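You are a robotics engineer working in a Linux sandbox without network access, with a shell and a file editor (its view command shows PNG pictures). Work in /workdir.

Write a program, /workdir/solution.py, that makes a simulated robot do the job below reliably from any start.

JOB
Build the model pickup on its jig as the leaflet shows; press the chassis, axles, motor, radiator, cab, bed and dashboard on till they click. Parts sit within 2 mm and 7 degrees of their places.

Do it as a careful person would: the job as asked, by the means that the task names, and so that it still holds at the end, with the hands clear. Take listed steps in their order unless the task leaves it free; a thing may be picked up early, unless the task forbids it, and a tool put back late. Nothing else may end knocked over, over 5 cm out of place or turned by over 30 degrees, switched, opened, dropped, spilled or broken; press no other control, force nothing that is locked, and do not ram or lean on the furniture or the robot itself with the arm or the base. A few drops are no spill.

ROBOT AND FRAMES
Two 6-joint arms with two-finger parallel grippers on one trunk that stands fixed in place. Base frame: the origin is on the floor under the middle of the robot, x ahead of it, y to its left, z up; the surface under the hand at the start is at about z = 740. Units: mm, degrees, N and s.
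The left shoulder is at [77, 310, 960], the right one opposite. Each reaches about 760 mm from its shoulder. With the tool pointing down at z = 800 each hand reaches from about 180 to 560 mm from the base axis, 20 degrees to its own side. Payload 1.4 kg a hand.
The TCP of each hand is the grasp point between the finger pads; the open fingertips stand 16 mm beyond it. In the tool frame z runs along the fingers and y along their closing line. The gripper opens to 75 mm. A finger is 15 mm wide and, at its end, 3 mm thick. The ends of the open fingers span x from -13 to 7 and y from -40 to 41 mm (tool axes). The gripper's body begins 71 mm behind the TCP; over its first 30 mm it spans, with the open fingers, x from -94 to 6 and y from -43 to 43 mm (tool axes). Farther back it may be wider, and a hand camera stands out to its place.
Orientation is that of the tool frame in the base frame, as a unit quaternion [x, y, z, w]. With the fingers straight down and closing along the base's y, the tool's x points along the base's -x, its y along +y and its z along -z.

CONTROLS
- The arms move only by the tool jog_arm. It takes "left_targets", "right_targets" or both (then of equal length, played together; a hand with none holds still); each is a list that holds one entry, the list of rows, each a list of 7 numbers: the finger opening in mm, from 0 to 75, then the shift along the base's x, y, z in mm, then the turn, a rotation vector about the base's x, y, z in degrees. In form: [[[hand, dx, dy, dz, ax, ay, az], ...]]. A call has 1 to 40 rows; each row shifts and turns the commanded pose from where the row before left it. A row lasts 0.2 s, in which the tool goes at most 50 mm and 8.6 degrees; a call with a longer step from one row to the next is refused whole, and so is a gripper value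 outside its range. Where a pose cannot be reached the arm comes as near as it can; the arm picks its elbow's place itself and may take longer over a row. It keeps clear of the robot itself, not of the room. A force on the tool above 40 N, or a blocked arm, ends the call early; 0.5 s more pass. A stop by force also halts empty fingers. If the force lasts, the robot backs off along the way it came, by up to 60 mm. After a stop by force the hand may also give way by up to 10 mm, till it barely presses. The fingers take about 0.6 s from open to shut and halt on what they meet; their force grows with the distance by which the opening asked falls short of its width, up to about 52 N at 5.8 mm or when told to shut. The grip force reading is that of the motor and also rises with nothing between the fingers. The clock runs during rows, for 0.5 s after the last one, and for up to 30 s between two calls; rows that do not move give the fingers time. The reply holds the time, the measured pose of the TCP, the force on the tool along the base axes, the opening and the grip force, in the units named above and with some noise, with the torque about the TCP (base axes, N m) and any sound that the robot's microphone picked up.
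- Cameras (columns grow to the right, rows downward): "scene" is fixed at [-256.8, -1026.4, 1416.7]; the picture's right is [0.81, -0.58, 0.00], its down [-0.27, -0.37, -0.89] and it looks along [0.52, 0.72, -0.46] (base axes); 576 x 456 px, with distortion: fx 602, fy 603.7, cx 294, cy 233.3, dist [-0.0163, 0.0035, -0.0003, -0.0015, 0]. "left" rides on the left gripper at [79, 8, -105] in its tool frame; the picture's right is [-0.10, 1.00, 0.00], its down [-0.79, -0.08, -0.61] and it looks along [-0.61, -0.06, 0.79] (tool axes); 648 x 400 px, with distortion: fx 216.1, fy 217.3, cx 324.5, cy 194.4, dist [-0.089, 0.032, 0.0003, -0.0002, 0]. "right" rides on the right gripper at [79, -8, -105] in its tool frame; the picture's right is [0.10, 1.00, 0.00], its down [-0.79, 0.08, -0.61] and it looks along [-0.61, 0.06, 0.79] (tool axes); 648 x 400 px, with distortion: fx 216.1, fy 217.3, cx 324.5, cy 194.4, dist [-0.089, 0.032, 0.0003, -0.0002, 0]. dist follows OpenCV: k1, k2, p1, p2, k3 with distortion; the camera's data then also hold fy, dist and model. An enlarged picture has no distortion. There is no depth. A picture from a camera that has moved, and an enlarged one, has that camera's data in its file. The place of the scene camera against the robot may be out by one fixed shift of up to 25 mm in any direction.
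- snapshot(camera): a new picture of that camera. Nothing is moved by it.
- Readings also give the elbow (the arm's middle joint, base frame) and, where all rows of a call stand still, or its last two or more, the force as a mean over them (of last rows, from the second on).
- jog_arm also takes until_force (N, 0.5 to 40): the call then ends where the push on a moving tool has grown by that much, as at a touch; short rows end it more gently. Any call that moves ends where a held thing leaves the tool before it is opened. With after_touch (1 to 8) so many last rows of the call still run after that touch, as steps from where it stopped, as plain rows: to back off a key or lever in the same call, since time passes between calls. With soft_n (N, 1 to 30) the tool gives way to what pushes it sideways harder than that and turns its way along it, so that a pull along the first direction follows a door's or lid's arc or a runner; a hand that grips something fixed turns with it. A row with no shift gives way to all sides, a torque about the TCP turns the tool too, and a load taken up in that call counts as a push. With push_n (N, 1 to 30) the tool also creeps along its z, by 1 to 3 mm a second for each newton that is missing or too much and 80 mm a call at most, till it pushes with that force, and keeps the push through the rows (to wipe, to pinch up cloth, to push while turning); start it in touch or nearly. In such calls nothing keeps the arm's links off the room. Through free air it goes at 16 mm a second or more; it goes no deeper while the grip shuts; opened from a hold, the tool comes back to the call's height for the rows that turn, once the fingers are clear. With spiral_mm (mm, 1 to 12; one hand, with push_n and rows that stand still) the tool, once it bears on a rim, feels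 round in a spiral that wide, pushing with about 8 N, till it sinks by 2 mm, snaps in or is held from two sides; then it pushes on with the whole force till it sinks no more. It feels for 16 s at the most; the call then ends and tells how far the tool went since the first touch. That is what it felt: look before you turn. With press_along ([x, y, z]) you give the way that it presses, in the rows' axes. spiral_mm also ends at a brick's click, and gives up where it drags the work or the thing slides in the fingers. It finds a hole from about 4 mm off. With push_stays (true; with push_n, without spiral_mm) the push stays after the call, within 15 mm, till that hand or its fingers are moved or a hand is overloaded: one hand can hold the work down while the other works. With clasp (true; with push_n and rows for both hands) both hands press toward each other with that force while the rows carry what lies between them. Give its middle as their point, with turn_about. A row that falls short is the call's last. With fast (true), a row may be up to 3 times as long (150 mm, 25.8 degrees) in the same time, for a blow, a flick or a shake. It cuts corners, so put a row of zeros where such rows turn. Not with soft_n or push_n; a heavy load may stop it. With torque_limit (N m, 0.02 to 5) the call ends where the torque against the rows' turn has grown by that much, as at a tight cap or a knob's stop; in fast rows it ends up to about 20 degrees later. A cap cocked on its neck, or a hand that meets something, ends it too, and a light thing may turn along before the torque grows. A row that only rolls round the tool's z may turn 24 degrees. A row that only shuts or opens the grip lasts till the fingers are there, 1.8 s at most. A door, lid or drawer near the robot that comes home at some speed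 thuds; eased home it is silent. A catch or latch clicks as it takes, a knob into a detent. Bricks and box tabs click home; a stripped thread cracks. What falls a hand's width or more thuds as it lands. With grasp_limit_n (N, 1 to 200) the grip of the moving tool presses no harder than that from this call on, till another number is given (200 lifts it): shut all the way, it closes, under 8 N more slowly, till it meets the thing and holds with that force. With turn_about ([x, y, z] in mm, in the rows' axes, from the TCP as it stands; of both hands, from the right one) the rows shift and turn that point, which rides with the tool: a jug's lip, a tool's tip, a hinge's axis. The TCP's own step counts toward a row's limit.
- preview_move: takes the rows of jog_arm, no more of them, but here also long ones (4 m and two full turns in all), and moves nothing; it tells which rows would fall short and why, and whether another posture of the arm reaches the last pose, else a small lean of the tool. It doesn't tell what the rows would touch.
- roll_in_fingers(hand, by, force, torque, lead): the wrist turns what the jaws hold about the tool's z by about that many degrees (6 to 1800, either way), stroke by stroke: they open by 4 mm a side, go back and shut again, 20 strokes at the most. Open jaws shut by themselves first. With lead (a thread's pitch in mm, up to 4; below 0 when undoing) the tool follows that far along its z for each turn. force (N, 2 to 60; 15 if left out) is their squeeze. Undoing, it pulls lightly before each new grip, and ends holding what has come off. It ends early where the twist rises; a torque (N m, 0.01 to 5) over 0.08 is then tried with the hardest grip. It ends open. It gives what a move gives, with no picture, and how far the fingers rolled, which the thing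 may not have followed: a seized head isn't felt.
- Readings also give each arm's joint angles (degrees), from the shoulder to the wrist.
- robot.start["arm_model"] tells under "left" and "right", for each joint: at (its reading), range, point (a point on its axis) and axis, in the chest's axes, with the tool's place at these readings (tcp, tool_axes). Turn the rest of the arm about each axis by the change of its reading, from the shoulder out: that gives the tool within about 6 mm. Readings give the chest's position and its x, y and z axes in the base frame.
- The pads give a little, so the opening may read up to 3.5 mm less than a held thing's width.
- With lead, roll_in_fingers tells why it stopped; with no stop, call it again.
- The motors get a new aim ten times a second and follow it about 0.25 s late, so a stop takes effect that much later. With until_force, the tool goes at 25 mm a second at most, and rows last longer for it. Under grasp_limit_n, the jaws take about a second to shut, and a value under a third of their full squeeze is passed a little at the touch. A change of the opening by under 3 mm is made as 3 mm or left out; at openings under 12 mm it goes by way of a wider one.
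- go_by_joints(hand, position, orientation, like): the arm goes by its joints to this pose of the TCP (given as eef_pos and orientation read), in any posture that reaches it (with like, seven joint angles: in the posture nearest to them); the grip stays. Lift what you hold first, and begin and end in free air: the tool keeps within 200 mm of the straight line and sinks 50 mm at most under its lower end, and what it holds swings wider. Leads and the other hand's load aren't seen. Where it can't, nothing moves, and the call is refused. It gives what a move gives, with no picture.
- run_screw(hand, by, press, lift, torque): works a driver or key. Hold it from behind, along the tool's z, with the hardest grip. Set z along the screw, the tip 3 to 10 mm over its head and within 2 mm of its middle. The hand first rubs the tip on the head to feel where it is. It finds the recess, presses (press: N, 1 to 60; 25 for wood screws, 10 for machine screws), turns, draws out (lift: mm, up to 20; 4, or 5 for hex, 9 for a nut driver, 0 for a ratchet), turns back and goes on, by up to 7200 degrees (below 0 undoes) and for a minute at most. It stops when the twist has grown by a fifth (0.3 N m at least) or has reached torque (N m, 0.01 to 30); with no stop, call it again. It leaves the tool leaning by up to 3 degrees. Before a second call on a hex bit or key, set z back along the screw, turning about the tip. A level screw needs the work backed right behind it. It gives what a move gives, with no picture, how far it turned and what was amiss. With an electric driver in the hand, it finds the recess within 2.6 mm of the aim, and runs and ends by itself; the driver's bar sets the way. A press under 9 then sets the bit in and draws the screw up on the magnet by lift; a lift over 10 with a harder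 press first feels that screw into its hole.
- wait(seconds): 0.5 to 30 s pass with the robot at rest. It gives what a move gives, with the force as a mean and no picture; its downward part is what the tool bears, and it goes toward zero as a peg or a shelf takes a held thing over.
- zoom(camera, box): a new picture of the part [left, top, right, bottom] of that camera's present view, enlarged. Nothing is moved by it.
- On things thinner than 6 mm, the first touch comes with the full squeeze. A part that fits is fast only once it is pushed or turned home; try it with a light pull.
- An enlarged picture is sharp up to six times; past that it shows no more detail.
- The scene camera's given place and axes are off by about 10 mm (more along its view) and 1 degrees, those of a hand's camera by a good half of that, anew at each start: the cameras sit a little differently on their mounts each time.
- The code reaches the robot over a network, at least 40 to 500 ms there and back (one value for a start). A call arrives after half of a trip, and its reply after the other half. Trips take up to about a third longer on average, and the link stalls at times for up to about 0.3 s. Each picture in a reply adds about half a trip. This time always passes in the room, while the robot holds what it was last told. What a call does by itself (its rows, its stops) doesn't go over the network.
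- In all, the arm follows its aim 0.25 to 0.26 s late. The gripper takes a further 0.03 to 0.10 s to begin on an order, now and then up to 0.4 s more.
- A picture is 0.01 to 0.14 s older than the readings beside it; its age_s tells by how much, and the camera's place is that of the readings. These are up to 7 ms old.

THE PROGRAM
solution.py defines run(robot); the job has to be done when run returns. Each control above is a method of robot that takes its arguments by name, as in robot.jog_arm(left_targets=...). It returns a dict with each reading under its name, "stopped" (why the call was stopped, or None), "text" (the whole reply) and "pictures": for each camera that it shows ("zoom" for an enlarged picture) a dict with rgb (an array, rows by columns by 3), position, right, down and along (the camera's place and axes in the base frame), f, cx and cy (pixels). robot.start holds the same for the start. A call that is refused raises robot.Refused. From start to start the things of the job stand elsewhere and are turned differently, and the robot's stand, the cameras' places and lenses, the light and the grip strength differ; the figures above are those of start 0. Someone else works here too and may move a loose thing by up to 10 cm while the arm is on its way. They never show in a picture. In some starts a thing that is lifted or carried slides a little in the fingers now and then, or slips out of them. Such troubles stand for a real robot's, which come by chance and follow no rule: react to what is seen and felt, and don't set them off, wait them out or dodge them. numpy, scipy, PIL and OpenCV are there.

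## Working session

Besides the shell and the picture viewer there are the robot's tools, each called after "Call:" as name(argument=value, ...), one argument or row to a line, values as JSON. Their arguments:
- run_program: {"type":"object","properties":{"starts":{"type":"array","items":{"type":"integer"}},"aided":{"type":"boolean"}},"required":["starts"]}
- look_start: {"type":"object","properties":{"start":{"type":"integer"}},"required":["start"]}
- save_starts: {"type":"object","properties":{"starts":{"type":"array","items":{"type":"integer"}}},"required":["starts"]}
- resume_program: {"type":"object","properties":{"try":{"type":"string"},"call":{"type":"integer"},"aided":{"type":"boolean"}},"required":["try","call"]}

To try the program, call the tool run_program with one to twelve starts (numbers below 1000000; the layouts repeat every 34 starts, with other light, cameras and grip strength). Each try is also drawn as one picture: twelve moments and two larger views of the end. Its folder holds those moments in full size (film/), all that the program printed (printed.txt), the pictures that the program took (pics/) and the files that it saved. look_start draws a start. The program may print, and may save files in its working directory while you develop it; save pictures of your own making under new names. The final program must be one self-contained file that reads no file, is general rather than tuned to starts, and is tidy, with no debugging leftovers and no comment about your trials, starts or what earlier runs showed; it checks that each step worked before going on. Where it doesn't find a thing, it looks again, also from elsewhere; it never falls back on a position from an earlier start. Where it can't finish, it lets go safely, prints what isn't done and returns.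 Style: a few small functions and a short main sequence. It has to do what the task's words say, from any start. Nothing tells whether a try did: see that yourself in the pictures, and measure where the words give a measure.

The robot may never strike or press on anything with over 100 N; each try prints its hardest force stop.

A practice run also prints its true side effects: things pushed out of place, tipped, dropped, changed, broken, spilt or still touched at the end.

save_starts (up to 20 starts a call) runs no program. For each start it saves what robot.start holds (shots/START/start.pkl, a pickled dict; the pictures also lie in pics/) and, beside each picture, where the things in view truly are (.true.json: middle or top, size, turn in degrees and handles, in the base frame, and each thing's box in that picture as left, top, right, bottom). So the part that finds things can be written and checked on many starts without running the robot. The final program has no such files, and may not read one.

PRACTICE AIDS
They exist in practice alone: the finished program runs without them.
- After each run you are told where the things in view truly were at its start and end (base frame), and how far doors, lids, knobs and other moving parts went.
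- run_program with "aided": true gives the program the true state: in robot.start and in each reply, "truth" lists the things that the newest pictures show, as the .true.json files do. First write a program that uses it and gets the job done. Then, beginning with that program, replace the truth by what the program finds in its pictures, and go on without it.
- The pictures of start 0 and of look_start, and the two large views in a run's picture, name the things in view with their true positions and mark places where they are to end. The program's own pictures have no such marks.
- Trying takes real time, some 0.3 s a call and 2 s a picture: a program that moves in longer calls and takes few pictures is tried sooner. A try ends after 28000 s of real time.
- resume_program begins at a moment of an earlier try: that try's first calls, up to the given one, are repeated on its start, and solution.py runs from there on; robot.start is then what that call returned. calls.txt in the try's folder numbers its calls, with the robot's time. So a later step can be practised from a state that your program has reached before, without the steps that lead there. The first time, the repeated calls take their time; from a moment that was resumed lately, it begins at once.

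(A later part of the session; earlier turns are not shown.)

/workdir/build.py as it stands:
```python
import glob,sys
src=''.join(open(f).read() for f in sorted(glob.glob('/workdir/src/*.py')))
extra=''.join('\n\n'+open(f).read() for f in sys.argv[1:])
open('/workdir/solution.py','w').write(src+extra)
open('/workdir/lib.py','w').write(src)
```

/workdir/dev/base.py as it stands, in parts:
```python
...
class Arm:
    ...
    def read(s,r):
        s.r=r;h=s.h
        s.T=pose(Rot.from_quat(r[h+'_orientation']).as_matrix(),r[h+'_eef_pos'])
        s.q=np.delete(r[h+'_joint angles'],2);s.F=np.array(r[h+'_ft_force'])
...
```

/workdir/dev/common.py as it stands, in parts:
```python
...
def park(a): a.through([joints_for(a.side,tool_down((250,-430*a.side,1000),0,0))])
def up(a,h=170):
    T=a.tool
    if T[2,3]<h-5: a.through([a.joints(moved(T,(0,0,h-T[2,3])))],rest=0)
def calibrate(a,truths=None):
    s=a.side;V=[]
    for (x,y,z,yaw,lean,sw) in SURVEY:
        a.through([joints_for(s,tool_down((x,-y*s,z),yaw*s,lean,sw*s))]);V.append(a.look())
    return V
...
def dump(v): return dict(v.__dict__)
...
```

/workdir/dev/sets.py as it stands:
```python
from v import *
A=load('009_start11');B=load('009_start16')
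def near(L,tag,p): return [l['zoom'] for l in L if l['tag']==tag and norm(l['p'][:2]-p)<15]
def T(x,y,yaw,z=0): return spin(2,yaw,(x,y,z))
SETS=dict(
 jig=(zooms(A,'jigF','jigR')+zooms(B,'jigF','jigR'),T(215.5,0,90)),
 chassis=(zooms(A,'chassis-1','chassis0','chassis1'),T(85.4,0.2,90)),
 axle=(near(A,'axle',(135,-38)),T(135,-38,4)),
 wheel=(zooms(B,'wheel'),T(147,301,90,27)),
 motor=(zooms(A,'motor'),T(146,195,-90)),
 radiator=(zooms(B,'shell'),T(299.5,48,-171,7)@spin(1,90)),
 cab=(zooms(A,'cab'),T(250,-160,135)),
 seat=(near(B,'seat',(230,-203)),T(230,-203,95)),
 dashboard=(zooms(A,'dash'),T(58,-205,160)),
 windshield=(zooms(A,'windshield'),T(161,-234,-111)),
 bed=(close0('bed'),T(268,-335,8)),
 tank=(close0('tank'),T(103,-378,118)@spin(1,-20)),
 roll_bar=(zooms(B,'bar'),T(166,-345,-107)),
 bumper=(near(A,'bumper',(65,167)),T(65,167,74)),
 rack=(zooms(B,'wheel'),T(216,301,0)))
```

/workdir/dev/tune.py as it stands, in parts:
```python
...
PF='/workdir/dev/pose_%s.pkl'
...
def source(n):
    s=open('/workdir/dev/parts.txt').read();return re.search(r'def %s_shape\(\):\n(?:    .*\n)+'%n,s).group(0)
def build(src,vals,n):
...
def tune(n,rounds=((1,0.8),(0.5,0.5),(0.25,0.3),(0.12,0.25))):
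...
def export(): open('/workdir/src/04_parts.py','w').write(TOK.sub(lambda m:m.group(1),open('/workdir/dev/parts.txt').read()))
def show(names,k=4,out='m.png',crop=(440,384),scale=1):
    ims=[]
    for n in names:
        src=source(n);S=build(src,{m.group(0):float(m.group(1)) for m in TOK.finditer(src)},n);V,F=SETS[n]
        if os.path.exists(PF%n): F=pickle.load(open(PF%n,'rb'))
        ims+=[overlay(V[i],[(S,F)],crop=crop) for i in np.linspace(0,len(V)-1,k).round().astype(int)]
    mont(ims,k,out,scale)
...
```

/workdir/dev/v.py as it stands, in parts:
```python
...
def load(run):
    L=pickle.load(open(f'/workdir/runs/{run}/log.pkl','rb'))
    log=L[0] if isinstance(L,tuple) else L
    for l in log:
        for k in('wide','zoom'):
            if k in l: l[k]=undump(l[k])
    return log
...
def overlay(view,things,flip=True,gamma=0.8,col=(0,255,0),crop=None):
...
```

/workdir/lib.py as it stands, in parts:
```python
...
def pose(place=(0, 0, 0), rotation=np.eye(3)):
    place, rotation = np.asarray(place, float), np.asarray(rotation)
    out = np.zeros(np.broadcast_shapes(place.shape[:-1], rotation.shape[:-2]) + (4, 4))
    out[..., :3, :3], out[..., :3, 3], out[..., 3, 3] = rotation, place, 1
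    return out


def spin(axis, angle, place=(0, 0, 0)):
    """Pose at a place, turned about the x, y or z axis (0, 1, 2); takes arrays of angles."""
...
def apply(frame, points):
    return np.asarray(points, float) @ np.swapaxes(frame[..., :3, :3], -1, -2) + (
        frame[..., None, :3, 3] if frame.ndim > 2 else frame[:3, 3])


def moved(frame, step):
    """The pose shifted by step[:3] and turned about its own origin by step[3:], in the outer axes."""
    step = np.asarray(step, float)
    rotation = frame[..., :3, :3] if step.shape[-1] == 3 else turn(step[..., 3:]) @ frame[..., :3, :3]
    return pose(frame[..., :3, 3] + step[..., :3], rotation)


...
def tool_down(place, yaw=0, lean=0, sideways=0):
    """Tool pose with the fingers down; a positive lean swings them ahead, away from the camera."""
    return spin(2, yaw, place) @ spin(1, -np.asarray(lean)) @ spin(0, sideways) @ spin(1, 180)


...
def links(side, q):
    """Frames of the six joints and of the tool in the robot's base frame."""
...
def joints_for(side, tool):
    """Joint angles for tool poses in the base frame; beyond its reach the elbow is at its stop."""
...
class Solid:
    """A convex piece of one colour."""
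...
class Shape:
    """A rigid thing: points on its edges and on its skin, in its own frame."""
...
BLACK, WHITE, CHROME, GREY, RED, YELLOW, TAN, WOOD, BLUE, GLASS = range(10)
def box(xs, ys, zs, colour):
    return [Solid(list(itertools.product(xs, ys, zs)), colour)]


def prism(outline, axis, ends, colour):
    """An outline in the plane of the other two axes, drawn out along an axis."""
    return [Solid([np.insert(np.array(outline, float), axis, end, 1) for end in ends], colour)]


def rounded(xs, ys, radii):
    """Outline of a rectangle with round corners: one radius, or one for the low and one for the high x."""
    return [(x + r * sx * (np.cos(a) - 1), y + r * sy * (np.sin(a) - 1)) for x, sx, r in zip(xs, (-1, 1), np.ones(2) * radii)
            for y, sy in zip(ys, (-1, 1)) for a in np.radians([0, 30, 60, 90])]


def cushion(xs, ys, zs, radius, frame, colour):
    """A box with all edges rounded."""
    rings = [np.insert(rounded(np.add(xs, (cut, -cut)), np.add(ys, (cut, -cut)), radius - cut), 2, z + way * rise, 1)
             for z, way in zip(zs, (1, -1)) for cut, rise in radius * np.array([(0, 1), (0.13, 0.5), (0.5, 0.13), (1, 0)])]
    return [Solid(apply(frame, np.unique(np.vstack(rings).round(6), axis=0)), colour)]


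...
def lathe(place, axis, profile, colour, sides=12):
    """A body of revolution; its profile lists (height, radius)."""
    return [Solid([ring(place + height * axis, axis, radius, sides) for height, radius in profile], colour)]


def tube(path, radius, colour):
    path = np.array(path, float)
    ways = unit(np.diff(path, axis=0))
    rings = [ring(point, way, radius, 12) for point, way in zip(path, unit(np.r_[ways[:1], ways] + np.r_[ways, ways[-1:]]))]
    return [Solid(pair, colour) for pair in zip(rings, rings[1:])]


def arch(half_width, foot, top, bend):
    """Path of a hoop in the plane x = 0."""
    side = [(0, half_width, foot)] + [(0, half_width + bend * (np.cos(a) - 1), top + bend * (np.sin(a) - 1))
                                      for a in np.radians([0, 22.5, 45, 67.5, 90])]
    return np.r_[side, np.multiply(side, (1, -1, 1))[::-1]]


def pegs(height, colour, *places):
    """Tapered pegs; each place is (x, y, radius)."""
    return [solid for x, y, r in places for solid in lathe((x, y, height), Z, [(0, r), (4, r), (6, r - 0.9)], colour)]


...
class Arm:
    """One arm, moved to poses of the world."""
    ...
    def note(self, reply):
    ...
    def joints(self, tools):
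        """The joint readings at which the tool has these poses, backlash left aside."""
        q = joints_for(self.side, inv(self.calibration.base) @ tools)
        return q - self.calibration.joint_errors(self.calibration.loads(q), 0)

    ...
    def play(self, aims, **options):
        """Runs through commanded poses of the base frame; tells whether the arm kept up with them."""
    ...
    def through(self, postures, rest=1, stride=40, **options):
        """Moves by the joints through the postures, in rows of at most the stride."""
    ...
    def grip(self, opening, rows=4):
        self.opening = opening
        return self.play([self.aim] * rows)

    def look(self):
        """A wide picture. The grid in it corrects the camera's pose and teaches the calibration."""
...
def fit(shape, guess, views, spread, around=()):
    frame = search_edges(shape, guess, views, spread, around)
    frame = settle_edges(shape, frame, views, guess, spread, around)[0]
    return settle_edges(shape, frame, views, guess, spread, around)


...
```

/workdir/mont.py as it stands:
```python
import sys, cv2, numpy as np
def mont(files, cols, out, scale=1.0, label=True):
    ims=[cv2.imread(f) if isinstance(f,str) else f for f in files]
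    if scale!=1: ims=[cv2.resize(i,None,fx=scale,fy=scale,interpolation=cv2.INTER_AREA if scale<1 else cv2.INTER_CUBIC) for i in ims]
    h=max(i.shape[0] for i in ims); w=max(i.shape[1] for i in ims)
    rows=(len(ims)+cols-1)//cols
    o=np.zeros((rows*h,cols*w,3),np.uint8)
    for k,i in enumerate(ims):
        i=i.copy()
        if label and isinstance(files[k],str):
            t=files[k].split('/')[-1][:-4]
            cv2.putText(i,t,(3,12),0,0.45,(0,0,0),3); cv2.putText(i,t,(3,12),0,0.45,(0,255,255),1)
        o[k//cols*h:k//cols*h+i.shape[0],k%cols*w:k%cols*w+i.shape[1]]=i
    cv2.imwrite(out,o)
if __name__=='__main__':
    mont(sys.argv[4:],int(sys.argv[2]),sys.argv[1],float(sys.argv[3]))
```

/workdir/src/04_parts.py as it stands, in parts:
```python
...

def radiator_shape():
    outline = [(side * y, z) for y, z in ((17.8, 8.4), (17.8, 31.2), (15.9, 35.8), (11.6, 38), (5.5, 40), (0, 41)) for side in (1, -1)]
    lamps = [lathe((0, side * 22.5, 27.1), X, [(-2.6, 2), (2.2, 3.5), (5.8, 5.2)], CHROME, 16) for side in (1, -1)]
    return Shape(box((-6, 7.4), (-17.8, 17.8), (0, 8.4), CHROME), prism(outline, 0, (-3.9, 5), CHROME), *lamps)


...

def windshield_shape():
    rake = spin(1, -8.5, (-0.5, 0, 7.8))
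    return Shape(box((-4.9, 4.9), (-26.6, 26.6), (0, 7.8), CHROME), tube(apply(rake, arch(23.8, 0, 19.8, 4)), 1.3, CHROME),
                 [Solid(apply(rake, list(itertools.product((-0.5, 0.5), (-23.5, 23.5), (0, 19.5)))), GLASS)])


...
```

View /workdir/m.png

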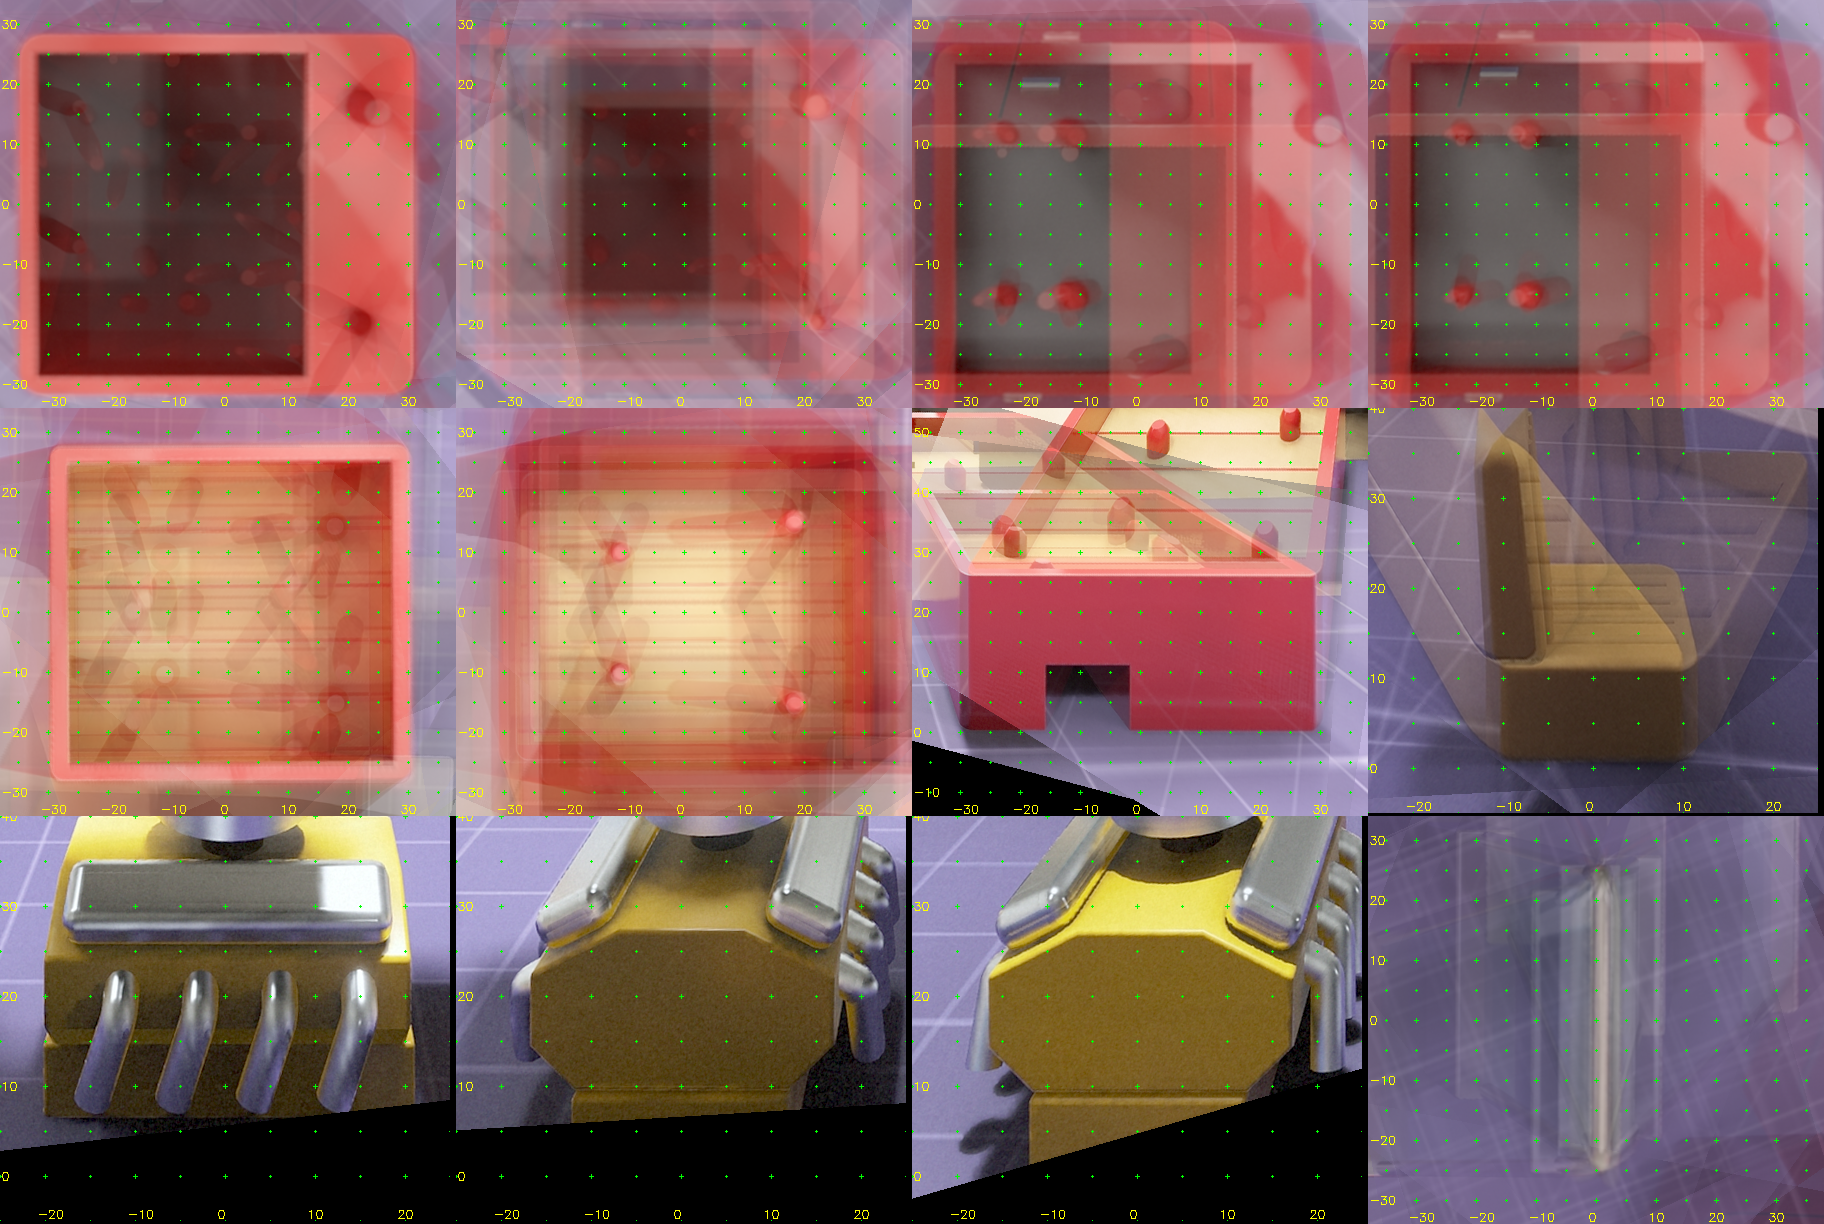

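```bash
cd /workdir/dev && export OMP_NUM_THREADS=1 OPENBLAS_NUM_THREADS=1; python3 - <<'E'
from tune import *
s=open('parts.txt').read()
def put(n,body):
    global s
    s=s.replace(source(n),'def %s_shape():\n'%n+body.strip('\n')+'\n')
put('cab','''
    return Shape(prism(rounded((15_a, 33_a), (-30_a, 30_a), (0, 3.5_a)), 2, (0, 28_a), RED),
                 prism(rounded((-33_a, -30_b), (-30_a, 30_a), (2.9, 0)), 2, (0, 28_a), RED),
                 *(box((-30_b, 15_a), ys, (0, 28_a), RED) for ys in ((-30_a, -27_a), (27_a, 30_a))),
                 box((-30_b, 15_a), (-27_a, 27_a), (0, 9_a), BLACK), pegs(28_a, RED, (24_a, 18_a, 2.8), (24_a, -18_a, 2)),
                 pegs(9_a, RED, *((x, y, r) for x, r in ((-9.8_a, 2.2), (-20.8_a, 1.7)) for y in (13.5_a, -13.5_a))))
''')
put('bed','''
    return Shape(prism(rounded((27_a, 30_a), (-28_b, 28_b), (0, 2)), 2, (0, 26_a), RED),
                 prism(rounded((-30_a, -27_a), (-28_b, 28_b), (2, 0)), 2, (0, 26_a), RED),
                 *(box((-27_a, 27_a), ys, (11_a, 26_a), RED) for ys in ((-28_b, -25_a), (25_a, 28_b))),
                 box((-27_a, -16_a), (-28_b, 28_b), (0, 11_a), RED), box((-2_a, 27_a), (-28_b, 28_b), (0, 11_a), RED),
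                 box((-27_a, 27_a), (-25_a, 25_a), (11_a, 16_b), WOOD),
                 pegs(16_b, RED, *((x, side * y, 2.4) for x, y in ((18_a, 15_a), (-11_b, 10_a)) for side in (1, -1))))
''')
put('seat','''
    return Shape(cushion((-11_a, 11_a), (-11_b, 11_b), (0, 12_a), 1.5, pose(), TAN),
                 cushion((-2.6_a, 2.6_a), (-11_c, 11_c), (0, 24_a), 2.2, spin(1, -6_a, (-8.7_b, 0, 11)), TAN))
''')
put('motor','''
    block = [(side * y, z) for y, z in ((12_a, 9_a), (17_a, 15_a), (17_a, 23_a), (8_a, 28_a)) for side in (1, -1)]
    covers = [cushion((-19_a, 19_a), (-4_a, 4_a), (0, 3.5_a), 1.2, spin(0, -side * 27_a, (0, side * 12.5_a, 25.5_a)), CHROME) for side in (1, -1)]
    pipes = [tube([(x, side * 16, 20.5_a), (x - 0.3, side * 19.5_a, 19.5_b), (x - 1_a, side * 20.4_a, 16.5_a), (x - 3.7_a, side * 20.6_a, 8_b)], 1.8, CHROME)
             for x in np.arange(-1.5, 2) * 9_b + 1.7_a for side in (1, -1)]
    return Shape(box((-22_a, 22_a), (-12_b, 12_b), (0, 9_a), YELLOW), prism(block, 0, (-21_a, 21_a), YELLOW), *covers, *pipes,
                 lathe((0, 0, 0), Z, [(32.2_a, 10_b), (36.4_a, 10_b), (38, 1)], CHROME, 24))
''')
put('windshield','''
    rake = spin(1, -3_a, (0.5_a, 0, 8_b))
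    return Shape(box((-5.5_a, 5.5_a), (-27_a, 27_a), (0, 8_b), CHROME), tube(apply(rake, arch(24.5_a, 0, 20.3_a, 4_a)), 1.7, CHROME),
                 [Solid(apply(rake, list(itertools.product((-0.5, 0.5), (-23.5, 23.5), (0, 19.5)))), GLASS)])
''')
put('tank','''
    return Shape(box((-7_a, 7_a), (-16_b, 16_b), (0, 8_b), BLACK),
                 lathe((0, 0, 15.5_a), Y, [(-19_a, 6_a), (-16_a, 10_a), (16_a, 10_a), (19_a, 6_a)], WHITE, 24),
                 *(lathe((0, y, 15.5_a), Y, [(-1.2, 10_a + 0.3), (1.2, 10_a + 0.3)], BLACK, 24) for y in (-10_b, 10_b)),
                 lathe((0, 0, 0), Z, [(25, 2.4), (28_a, 2.4)], CHROME))
''')
open('parts.txt','w').write(s)
P=lambda n:pickle.load(open(PF%n,'rb'))
for n,D in dict(cab=pose((-1.75,-1.6,0)),bed=pose((0.25,0,7.91)),seat=spin(2,180,(-0.0,0,0)),motor=spin(2,180),windshield=spin(2,180),tank=pose((0,-0.5,-2))).items():
    F=P(n)@D;pickle.dump(F,open(PF%n,'wb'))
E
sed -i "s/tank=(close0('tank')/tank=(close0('tank')[:-2]/; s/ cab=(zooms(A,'cab')/ cab2=(zooms(B,'cab'),T(112,-243,90)),cab=(zooms(A,'cab')/" sets.py
python3 tune.py cab bed seat windshield tank motor;  python3 -c "
from tune import *
export()
show(['bed','cab','seat','motor','windshield','tank'],k=5,out='../m.png',scale=0.8)
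"; grep -A7 -E 'def (cab|bed|seat|wind|tank|motor)' ../src/04_parts.py | grep -v '^$'
```

```text
cab 0.72 [ 250.2  -162.59    0.12] [ -0.    -0.01 135.7 ]
bed 0.74 [ 274.31 -332.72    0.13] [-0.03 -0.04  1.53]
seat 0.61 [ 229.07 -204.39   -0.07] [  0.     0.   -85.09]
windshield 0.59 [ 159.74 -233.23    0.12] [ 0.   -0.   68.82]
tank 0.61 [  99.85 -373.71   -0.53] [ 22.55 -13.87 115.97]
motor 0.64 [145.23 195.4   -0.01] [ 0.   0.  89.9]
def motor_shape():
    block = [(side * y, z) for y, z in ((11.8, 8.9), (17.1, 15), (17.1, 24.1), (5.9, 27.2)) for side in (1, -1)]
    covers = [cushion((-18.9, 18.9), (-4.2, 4.2), (0, 3.7), 1.2, spin(0, -side * 26, (0, side * 12.5, 25.5)), CHROME) for side in (1, -1)]
    pipes = [tube([(x, side * 16, 20.5), (x - 0.3, side * 18.5, 18.9), (x - 0.6, side * 19.8, 16.5), (x - 3.2, side * 20.1, 8.2)], 1.8, CHROME)
             for x in np.arange(-1.5, 2) * 9 + 1.7 for side in (1, -1)]
    return Shape(box((-21.8, 21.8), (-11.6, 11.6), (0, 8.9), YELLOW), prism(block, 0, (-20.8, 20.8), YELLOW), *covers, *pipes,
                 lathe((0, 0, 0), Z, [(32.3, 10), (36.4, 10), (38, 1)], CHROME, 24))
--
def cab_shape():
    return Shape(prism(rounded((14.8, 32.9), (-30, 30), (0, 4)), 2, (0, 28), RED),
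                 prism(rounded((-32.9, -30.2), (-30, 30), (2.9, 0)), 2, (0, 28), RED),
                 *(box((-30.2, 14.8), ys, (0, 28), RED) for ys in ((-30, -26.9), (26.9, 30))),
                 box((-30.2, 14.8), (-26.9, 26.9), (0, 9.2), BLACK), pegs(28, RED, (24, 18, 2.8), (24, -18, 2)),
                 pegs(9.2, RED, *((x, y, r) for x, r in ((-9.6, 2.2), (-20.6, 1.7)) for y in (13.5, -13.5))))
def seat_shape():
    return Shape(cushion((-11.1, 11.1), (-10.8, 10.8), (0, 12.5), 1.5, pose(), TAN),
                 cushion((-3.4, 3.4), (-11, 11), (0, 24.1), 2.2, spin(1, -6.6, (-8.7, 0, 11)), TAN))
def dashboard_shape():
    rim = [(0, 7 * np.cos(a), 7 * np.sin(a)) for a in np.radians(np.arange(0, 361, 22.5))]
    return Shape(prism(rounded((-8.8, 8.8), (-28.6, 28.6), 2.2), 2, (0, 10), RED), pegs(10, RED, (0.2, 18, 1.9), (0.2, -18, 2)),
--
def windshield_shape():
    rake = spin(1, -2.2, (0.6, 0, 7.9))
    return Shape(box((-5.8, 5.8), (-26, 26), (0, 7.9), CHROME), tube(apply(rake, arch(24.5, 0, 21.4, 3.6)), 1.7, CHROME),
                 [Solid(apply(rake, list(itertools.product((-0.5, 0.5), (-23.5, 23.5), (0, 19.5)))), GLASS)])
def bed_shape():
    return Shape(prism(rounded((27, 29.9), (-28, 28), (0, 2)), 2, (0, 26), RED),
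                 prism(rounded((-29.9, -27), (-28, 28), (2, 0)), 2, (0, 26), RED),
                 *(box((-27, 27), ys, (11, 26), RED) for ys in ((-28, -25), (25, 28))),
                 box((-27, -16), (-28, 28), (0, 11), RED), box((-2, 27), (-28, 28), (0, 11), RED),
                 box((-27, 27), (-25, 25), (11, 16.2), WOOD),
                 pegs(16.2, RED, *((x, side * y, 2.4) for x, y in ((18, 15), (-11, 10)) for side in (1, -1))))
--
def tank_shape():
    return Shape(box((-8.6, 8.6), (-16, 16), (0, 6.1), BLACK),
                 lathe((0, 0, 15.5), Y, [(-19, 7), (-16.6, 10.4), (16.6, 10.4), (19, 7)], WHITE, 24),
                 *(lathe((0, y, 15.5), Y, [(-1.2, 10.4 + 0.3), (1.2, 10.4 + 0.3)], BLACK, 24) for y in (-10, 10)),
                 lathe((0, 0, 0), Z, [(25, 2.4), (28, 2.4)], CHROME))
def roll_bar_shape():
```

View /workdir/m.png

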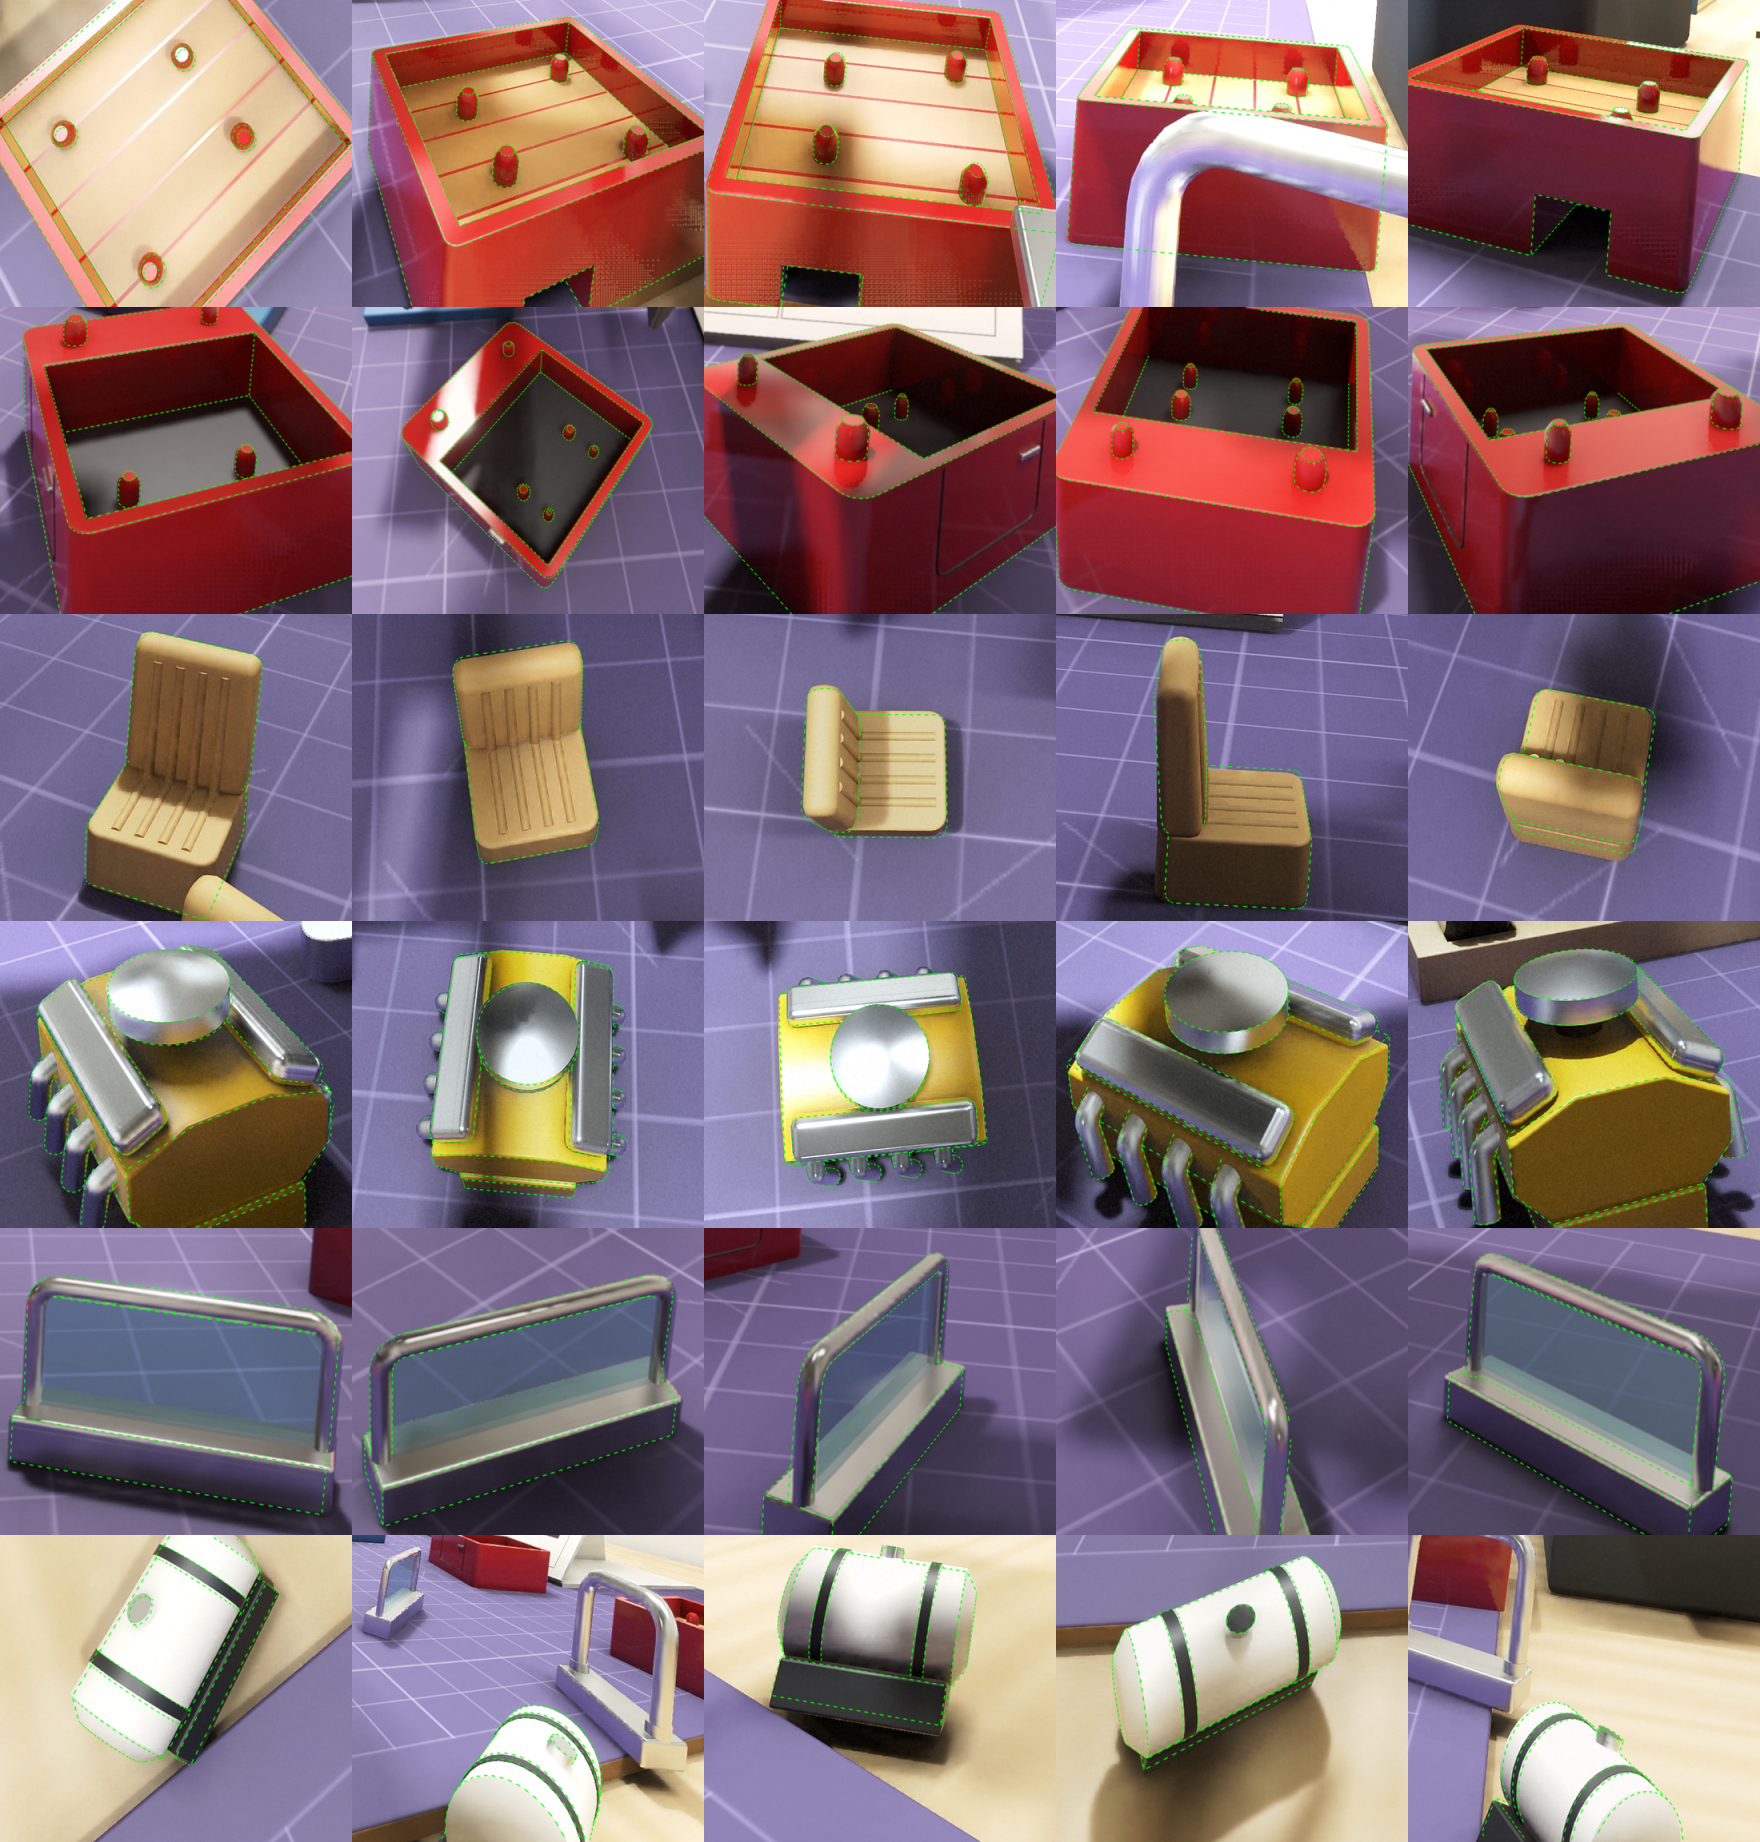

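```bash
cd /workdir/dev && export OMP_NUM_THREADS=1 OPENBLAS_NUM_THREADS=1; python3 - <<'E'
from tune import *
s=open('parts.txt').read()
def put(n,body):
    global s
    s=s.replace(source(n),'def %s_shape():\n'%n+body.strip('\n')+'\n')
put('seat','''
    return Shape(cushion((-12_a, 12_a), (-11_b, 11_b), (0, 12_c), 1.5, pose(), TAN),
                 cushion((-3_a, 3_a), (-11_c, 11_c), (0, 24_a), 2.2, spin(1, -6_a, (-8.2_b, 0, 11)), TAN))
''')
put('windshield','''
    return Shape(box((-5.9_a, 5.9_a), (-26.7_a, 26.7_a), (0, 8_b), CHROME), tube(arch(24.8_a, 8_b, 28.8_a, 4_a), 1.7_a, CHROME),
                 box((-0.5, 0.5), (-23.5, 23.5), (8_b, 27.5), GLASS))
''')
put('tank','''
    return Shape(box((-8_a, 8_a), (-16_b, 16_b), (0, 8_b), BLACK),
                 lathe((0, 0, 17.5_a), Y, [(-19_a, 7_a), (-16.6_a, 10.3_a), (16.6_a, 10.3_a), (19_a, 7_a)], WHITE, 24),
                 *(lathe((0, y, 17.5_a), Y, [(-1.2, 10.3_a + 0.3), (1.2, 10.3_a + 0.3)], BLACK, 24) for y in (-10_b, 10_b)),
                 lathe((0, 0, 0), Z, [(27, 2.4), (30_a, 2.4)], CHROME))
''')
put('radiator','''
    outline = [(side * y, z) for y, z in ((17.8_a, 8_a), (17.8_a, 31.2_a), (15.9_a, 35.8_a), (11.6_a, 38.5_a), (5.5_a, 40.3_a), (0, 41_a)) for side in (1, -1)]
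    lamps = [lathe((0, side * 22.5_a, 27.1_a), X, [(-3.2_b, 2), (2_a, 4.2_a), (6.5_a, 5_a)], CHROME, 16) for side in (1, -1)]
    return Shape(box((-6.8_b, 6.8_b), (-17.8_b, 17.8_b), (0, 8_a), CHROME), prism(outline, 0, (-4.6_a, 4.6_c), CHROME), *lamps)
''')
open('parts.txt','w').write(s)
P=lambda n:pickle.load(open(PF%n,'rb'))
for n,D in dict(seat=pose((-0.7,0,0)),tank=pose((0,0,-2)),radiator=pose((0.7,0,0))).items():
    F=P(n)@D;pickle.dump(F,open(PF%n,'wb'))
for n in('seat','windshield','tank','radiator'): tune(n,((0.5,0.5),(0.25,0.3),(0.12,0.25)))
export()
show(['seat','windshield','tank','radiator','roll_bar','bumper','wheel'],k=5,out='../m.png',scale=0.66)
E
grep -A5 -E 'def (seat|wind|tank|radi)' ../src/04_parts.py | grep -v '^$'
```

```text
seat 0.67 [ 229.03 -203.63   -0.11] [  0.     0.   -85.06]
windshield 0.62 [ 160.23 -233.53    0.21] [ 0.   -0.01 68.68]
tank 0.65 [  99.69 -373.3    -2.32] [ 21.79 -13.55 116.04]
radiator 0.63 [298.14  50.93   7.32] [ 122.52    9.41 -123.23]
def radiator_shape():
    outline = [(side * y, z) for y, z in ((17.8, 8.2), (17.8, 30.9), (16.1, 35.3), (10.1, 38.5), (4, 40.3), (0, 40.8)) for side in (1, -1)]
    lamps = [lathe((0, side * 22.5, 27), X, [(-2.9, 2), (2, 4.5), (6.9, 5)], CHROME, 16) for side in (1, -1)]
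    return Shape(box((-6.7, 6.7), (-17.7, 17.7), (0, 8.2), CHROME), prism(outline, 0, (-4.5, 4.6), CHROME), *lamps)
--
def seat_shape():
    return Shape(cushion((-11.9, 11.9), (-10.8, 10.8), (0, 12.5), 1.5, pose(), TAN),
                 cushion((-3.4, 3.4), (-11.1, 11.1), (0, 24.1), 2.2, spin(1, -5.5, (-8.3, 0, 11)), TAN))
def dashboard_shape():
--
def windshield_shape():
    return Shape(box((-5.8, 5.8), (-26.6, 26.6), (0, 7.6), CHROME), tube(arch(24.8, 7.6, 29.6, 3.8), 1.5, CHROME),
                 box((-0.5, 0.5), (-23.5, 23.5), (7.6, 27.5), GLASS))
def bed_shape():
--
def tank_shape():
    return Shape(box((-8.5, 8.5), (-15.9, 15.9), (0, 7.5), BLACK),
                 lathe((0, 0, 17.5), Y, [(-19, 7), (-16.6, 10.3), (16.6, 10.3), (19, 7)], WHITE, 24),
                 *(lathe((0, y, 17.5), Y, [(-1.2, 10.3 + 0.3), (1.2, 10.3 + 0.3)], BLACK, 24) for y in (-10, 10)),
                 lathe((0, 0, 0), Z, [(27, 2.4), (30.1, 2.4)], CHROME))
```

View /workdir/m.png

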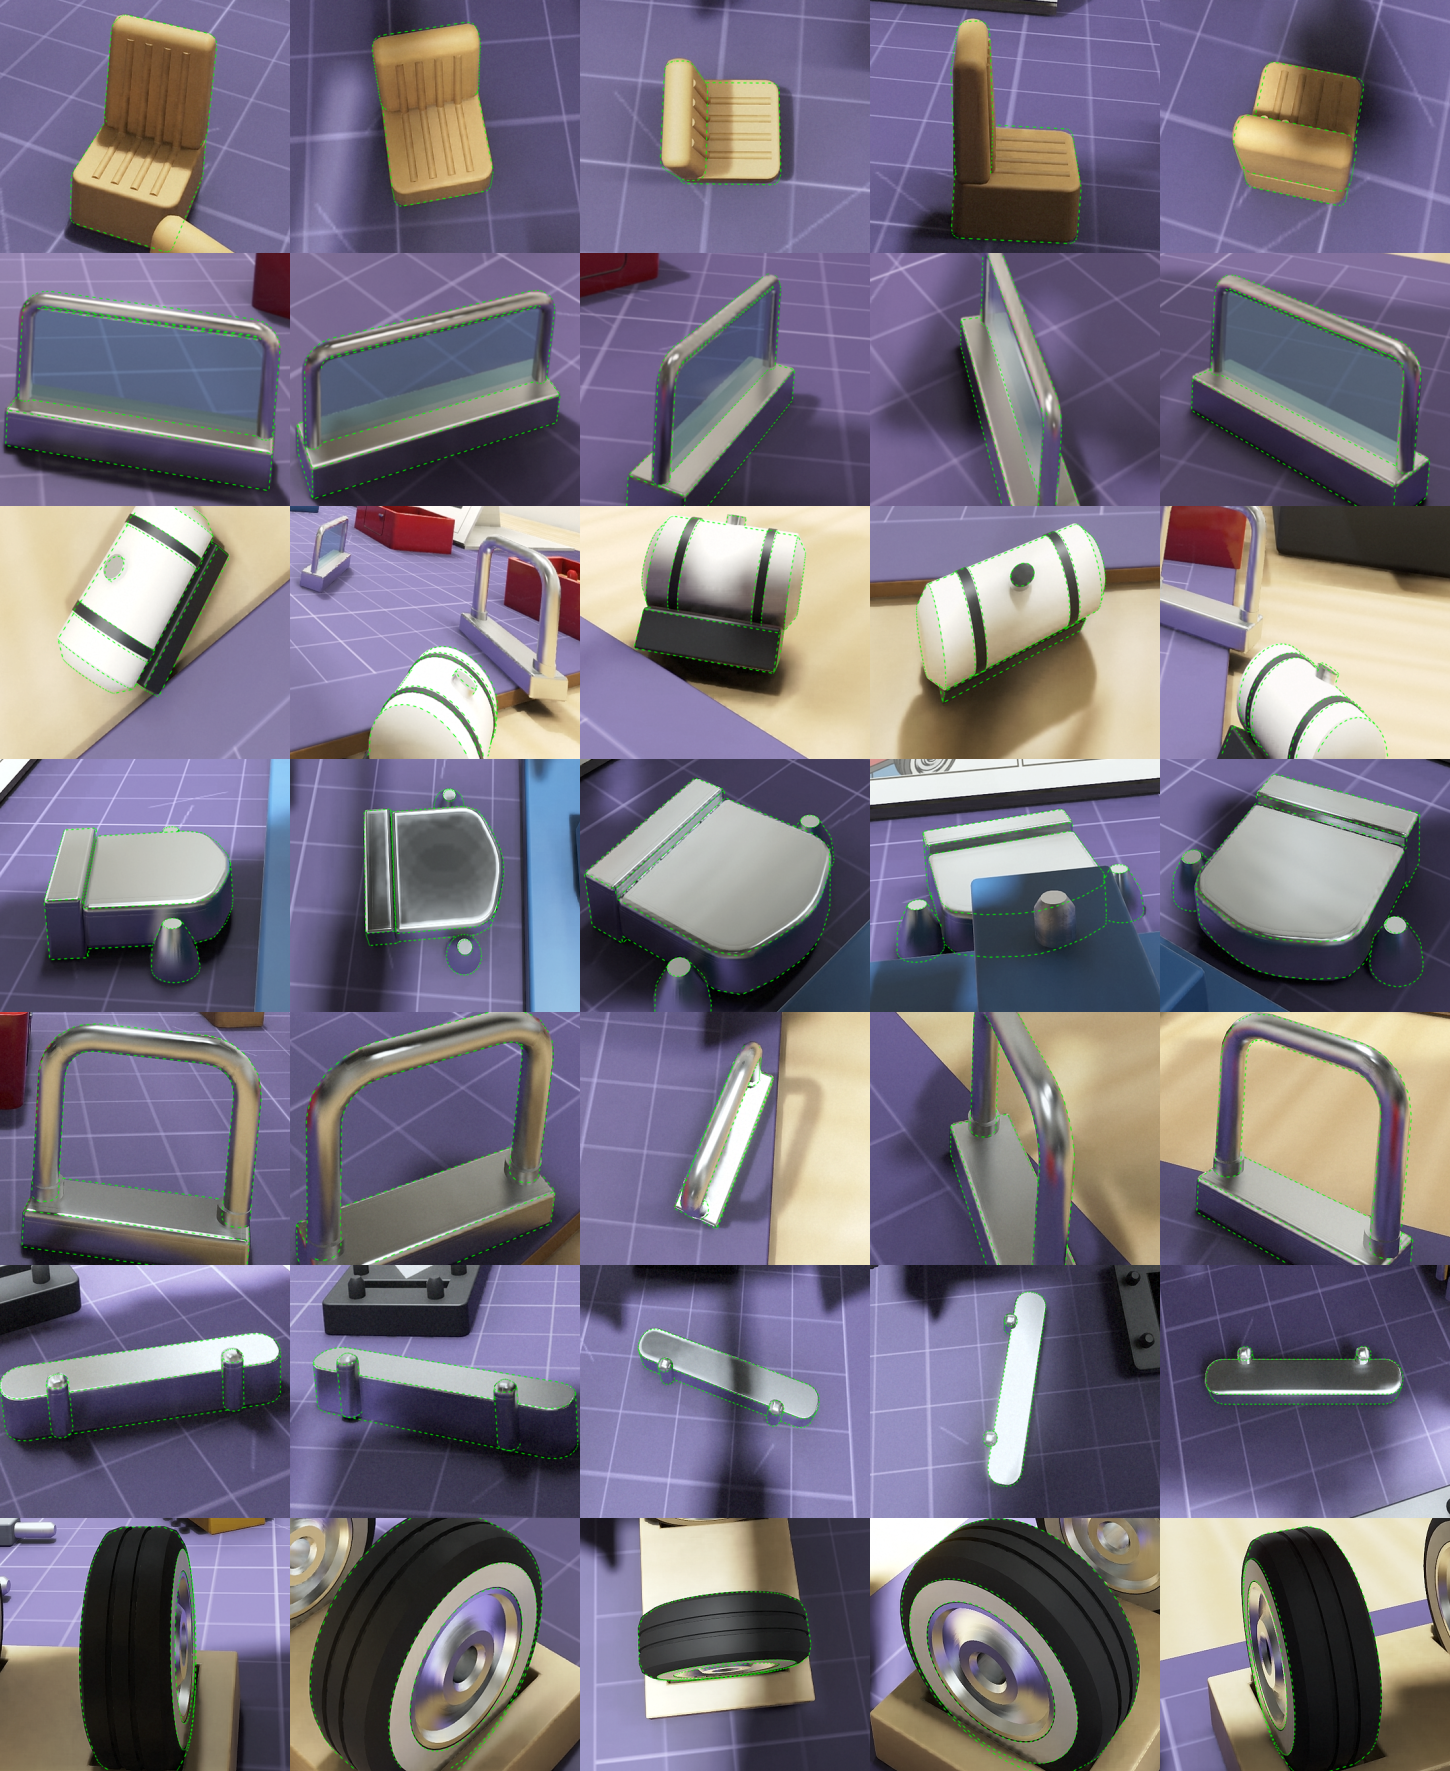

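```bash
cd /workdir
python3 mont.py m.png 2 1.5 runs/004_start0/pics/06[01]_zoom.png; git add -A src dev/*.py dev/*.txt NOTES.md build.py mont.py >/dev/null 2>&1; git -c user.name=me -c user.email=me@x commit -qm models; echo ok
```

```text
okbash: git: command not found
```

View /workdir/m.png

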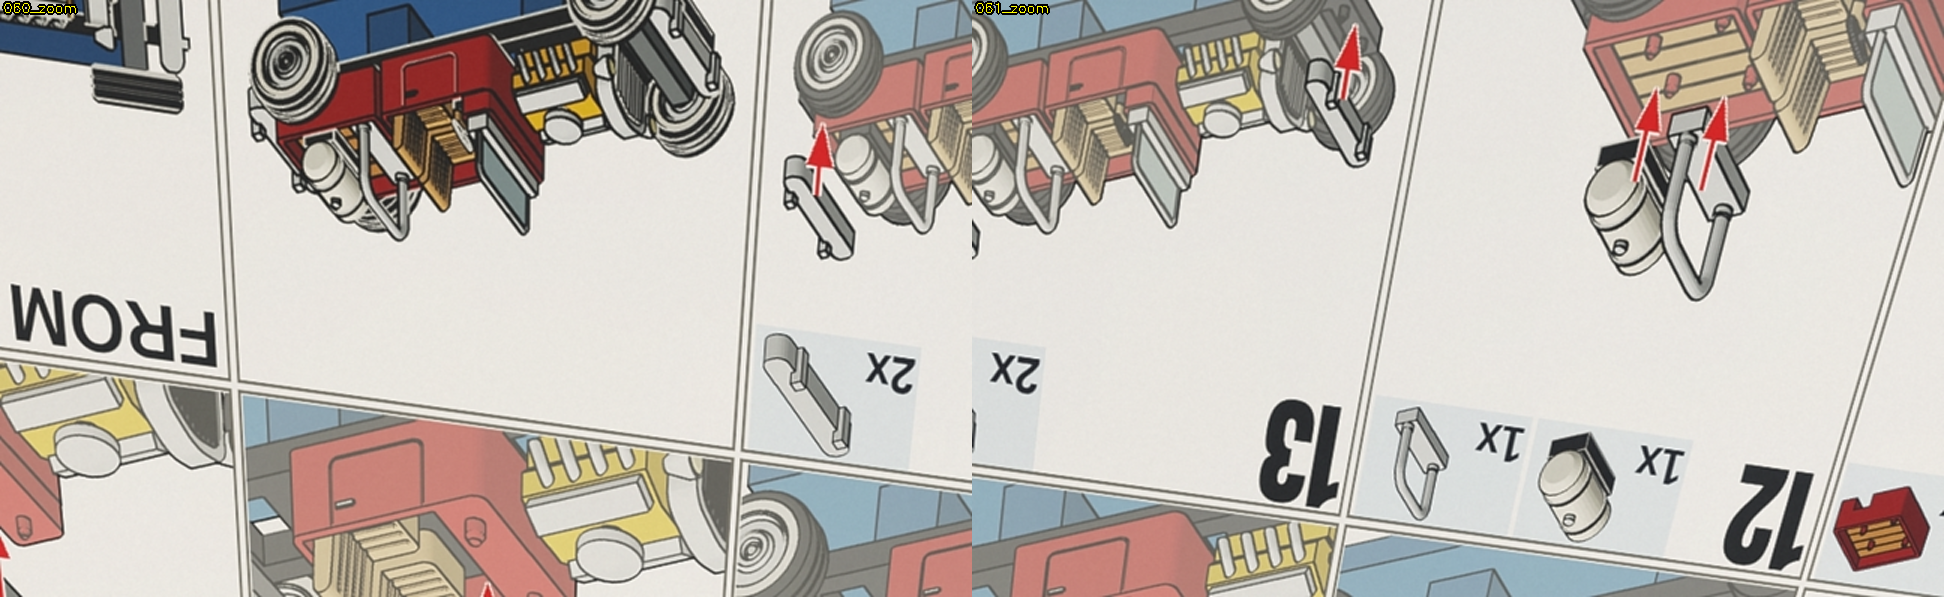

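```bash
cd /workdir && mkdir -p backup && tar czf backup/0220.tgz src dev/*.py dev/*.txt && cat > dev/x3.py <<'E'
def run(robot):
    R=Arm(robot,'right');L=Arm(robot,'left');log=[]
    park(R);park(L);calibrate(R);a=R
    def rec(tag,look=False):
        v=a.look() if look else None
        log.append(dict(tag=tag,cmd=joints_for(1,a.aim),q=a.q,F=np.array(a.reply['right_ft_force']),Fm=a.force,M=np.array(a.reply['right_wrist_torque']),t=a.reply['clock'],tool=a.tool,stop=a.reply['stopped'],slack=a.slack))
    G=tool_down((150,-130,70),30,0)
    a.through([a.joints(moved(G,(0,0,40))),a.joints(G)],rest=2);rec('start',True)
    print({k:v for k,v in a.reply.items() if k.startswith('right')})
    q0=joints_for(1,a.aim)
    for j in range(6):
        u=0.15 if j<3 else 0.3
        for d in [1,2,3,4,6,8,7,6,5,4,3,2,1,0,-2,-4,-3,-2,-1,0,1,2,0]:
            q=q0.copy();q[j]+=d*u;a.play([links(1,q)[-1]]);rec('j%d'%j)
    for k in range(4): a.note(robot.wait(seconds=2));rec('wait')
    for n,(x,y,yaw) in enumerate([(150,-130,30),(260,-130,90)]):
        G=tool_down((x,y,40),yaw,0);a.grip(0);a.through([a.joints(moved(G,(0,0,40))),a.joints(G)],rest=2);rec('p%d'%n,True)
        for z in list(range(30,-45,-5))+list(range(-30,41,10)):
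            a.through([a.joints(moved(G,(0,0,z-40)))],rest=2);rec('p%d'%n,z%20==0)
            if a.reply['stopped']: print(a.reply['text'][-300:]);break
        up(a,100)
    pickle.dump(log,open('log.pkl','wb'))
E
python3 build.py dev/common.py dev/x3.py
```

```text
(no output)
```

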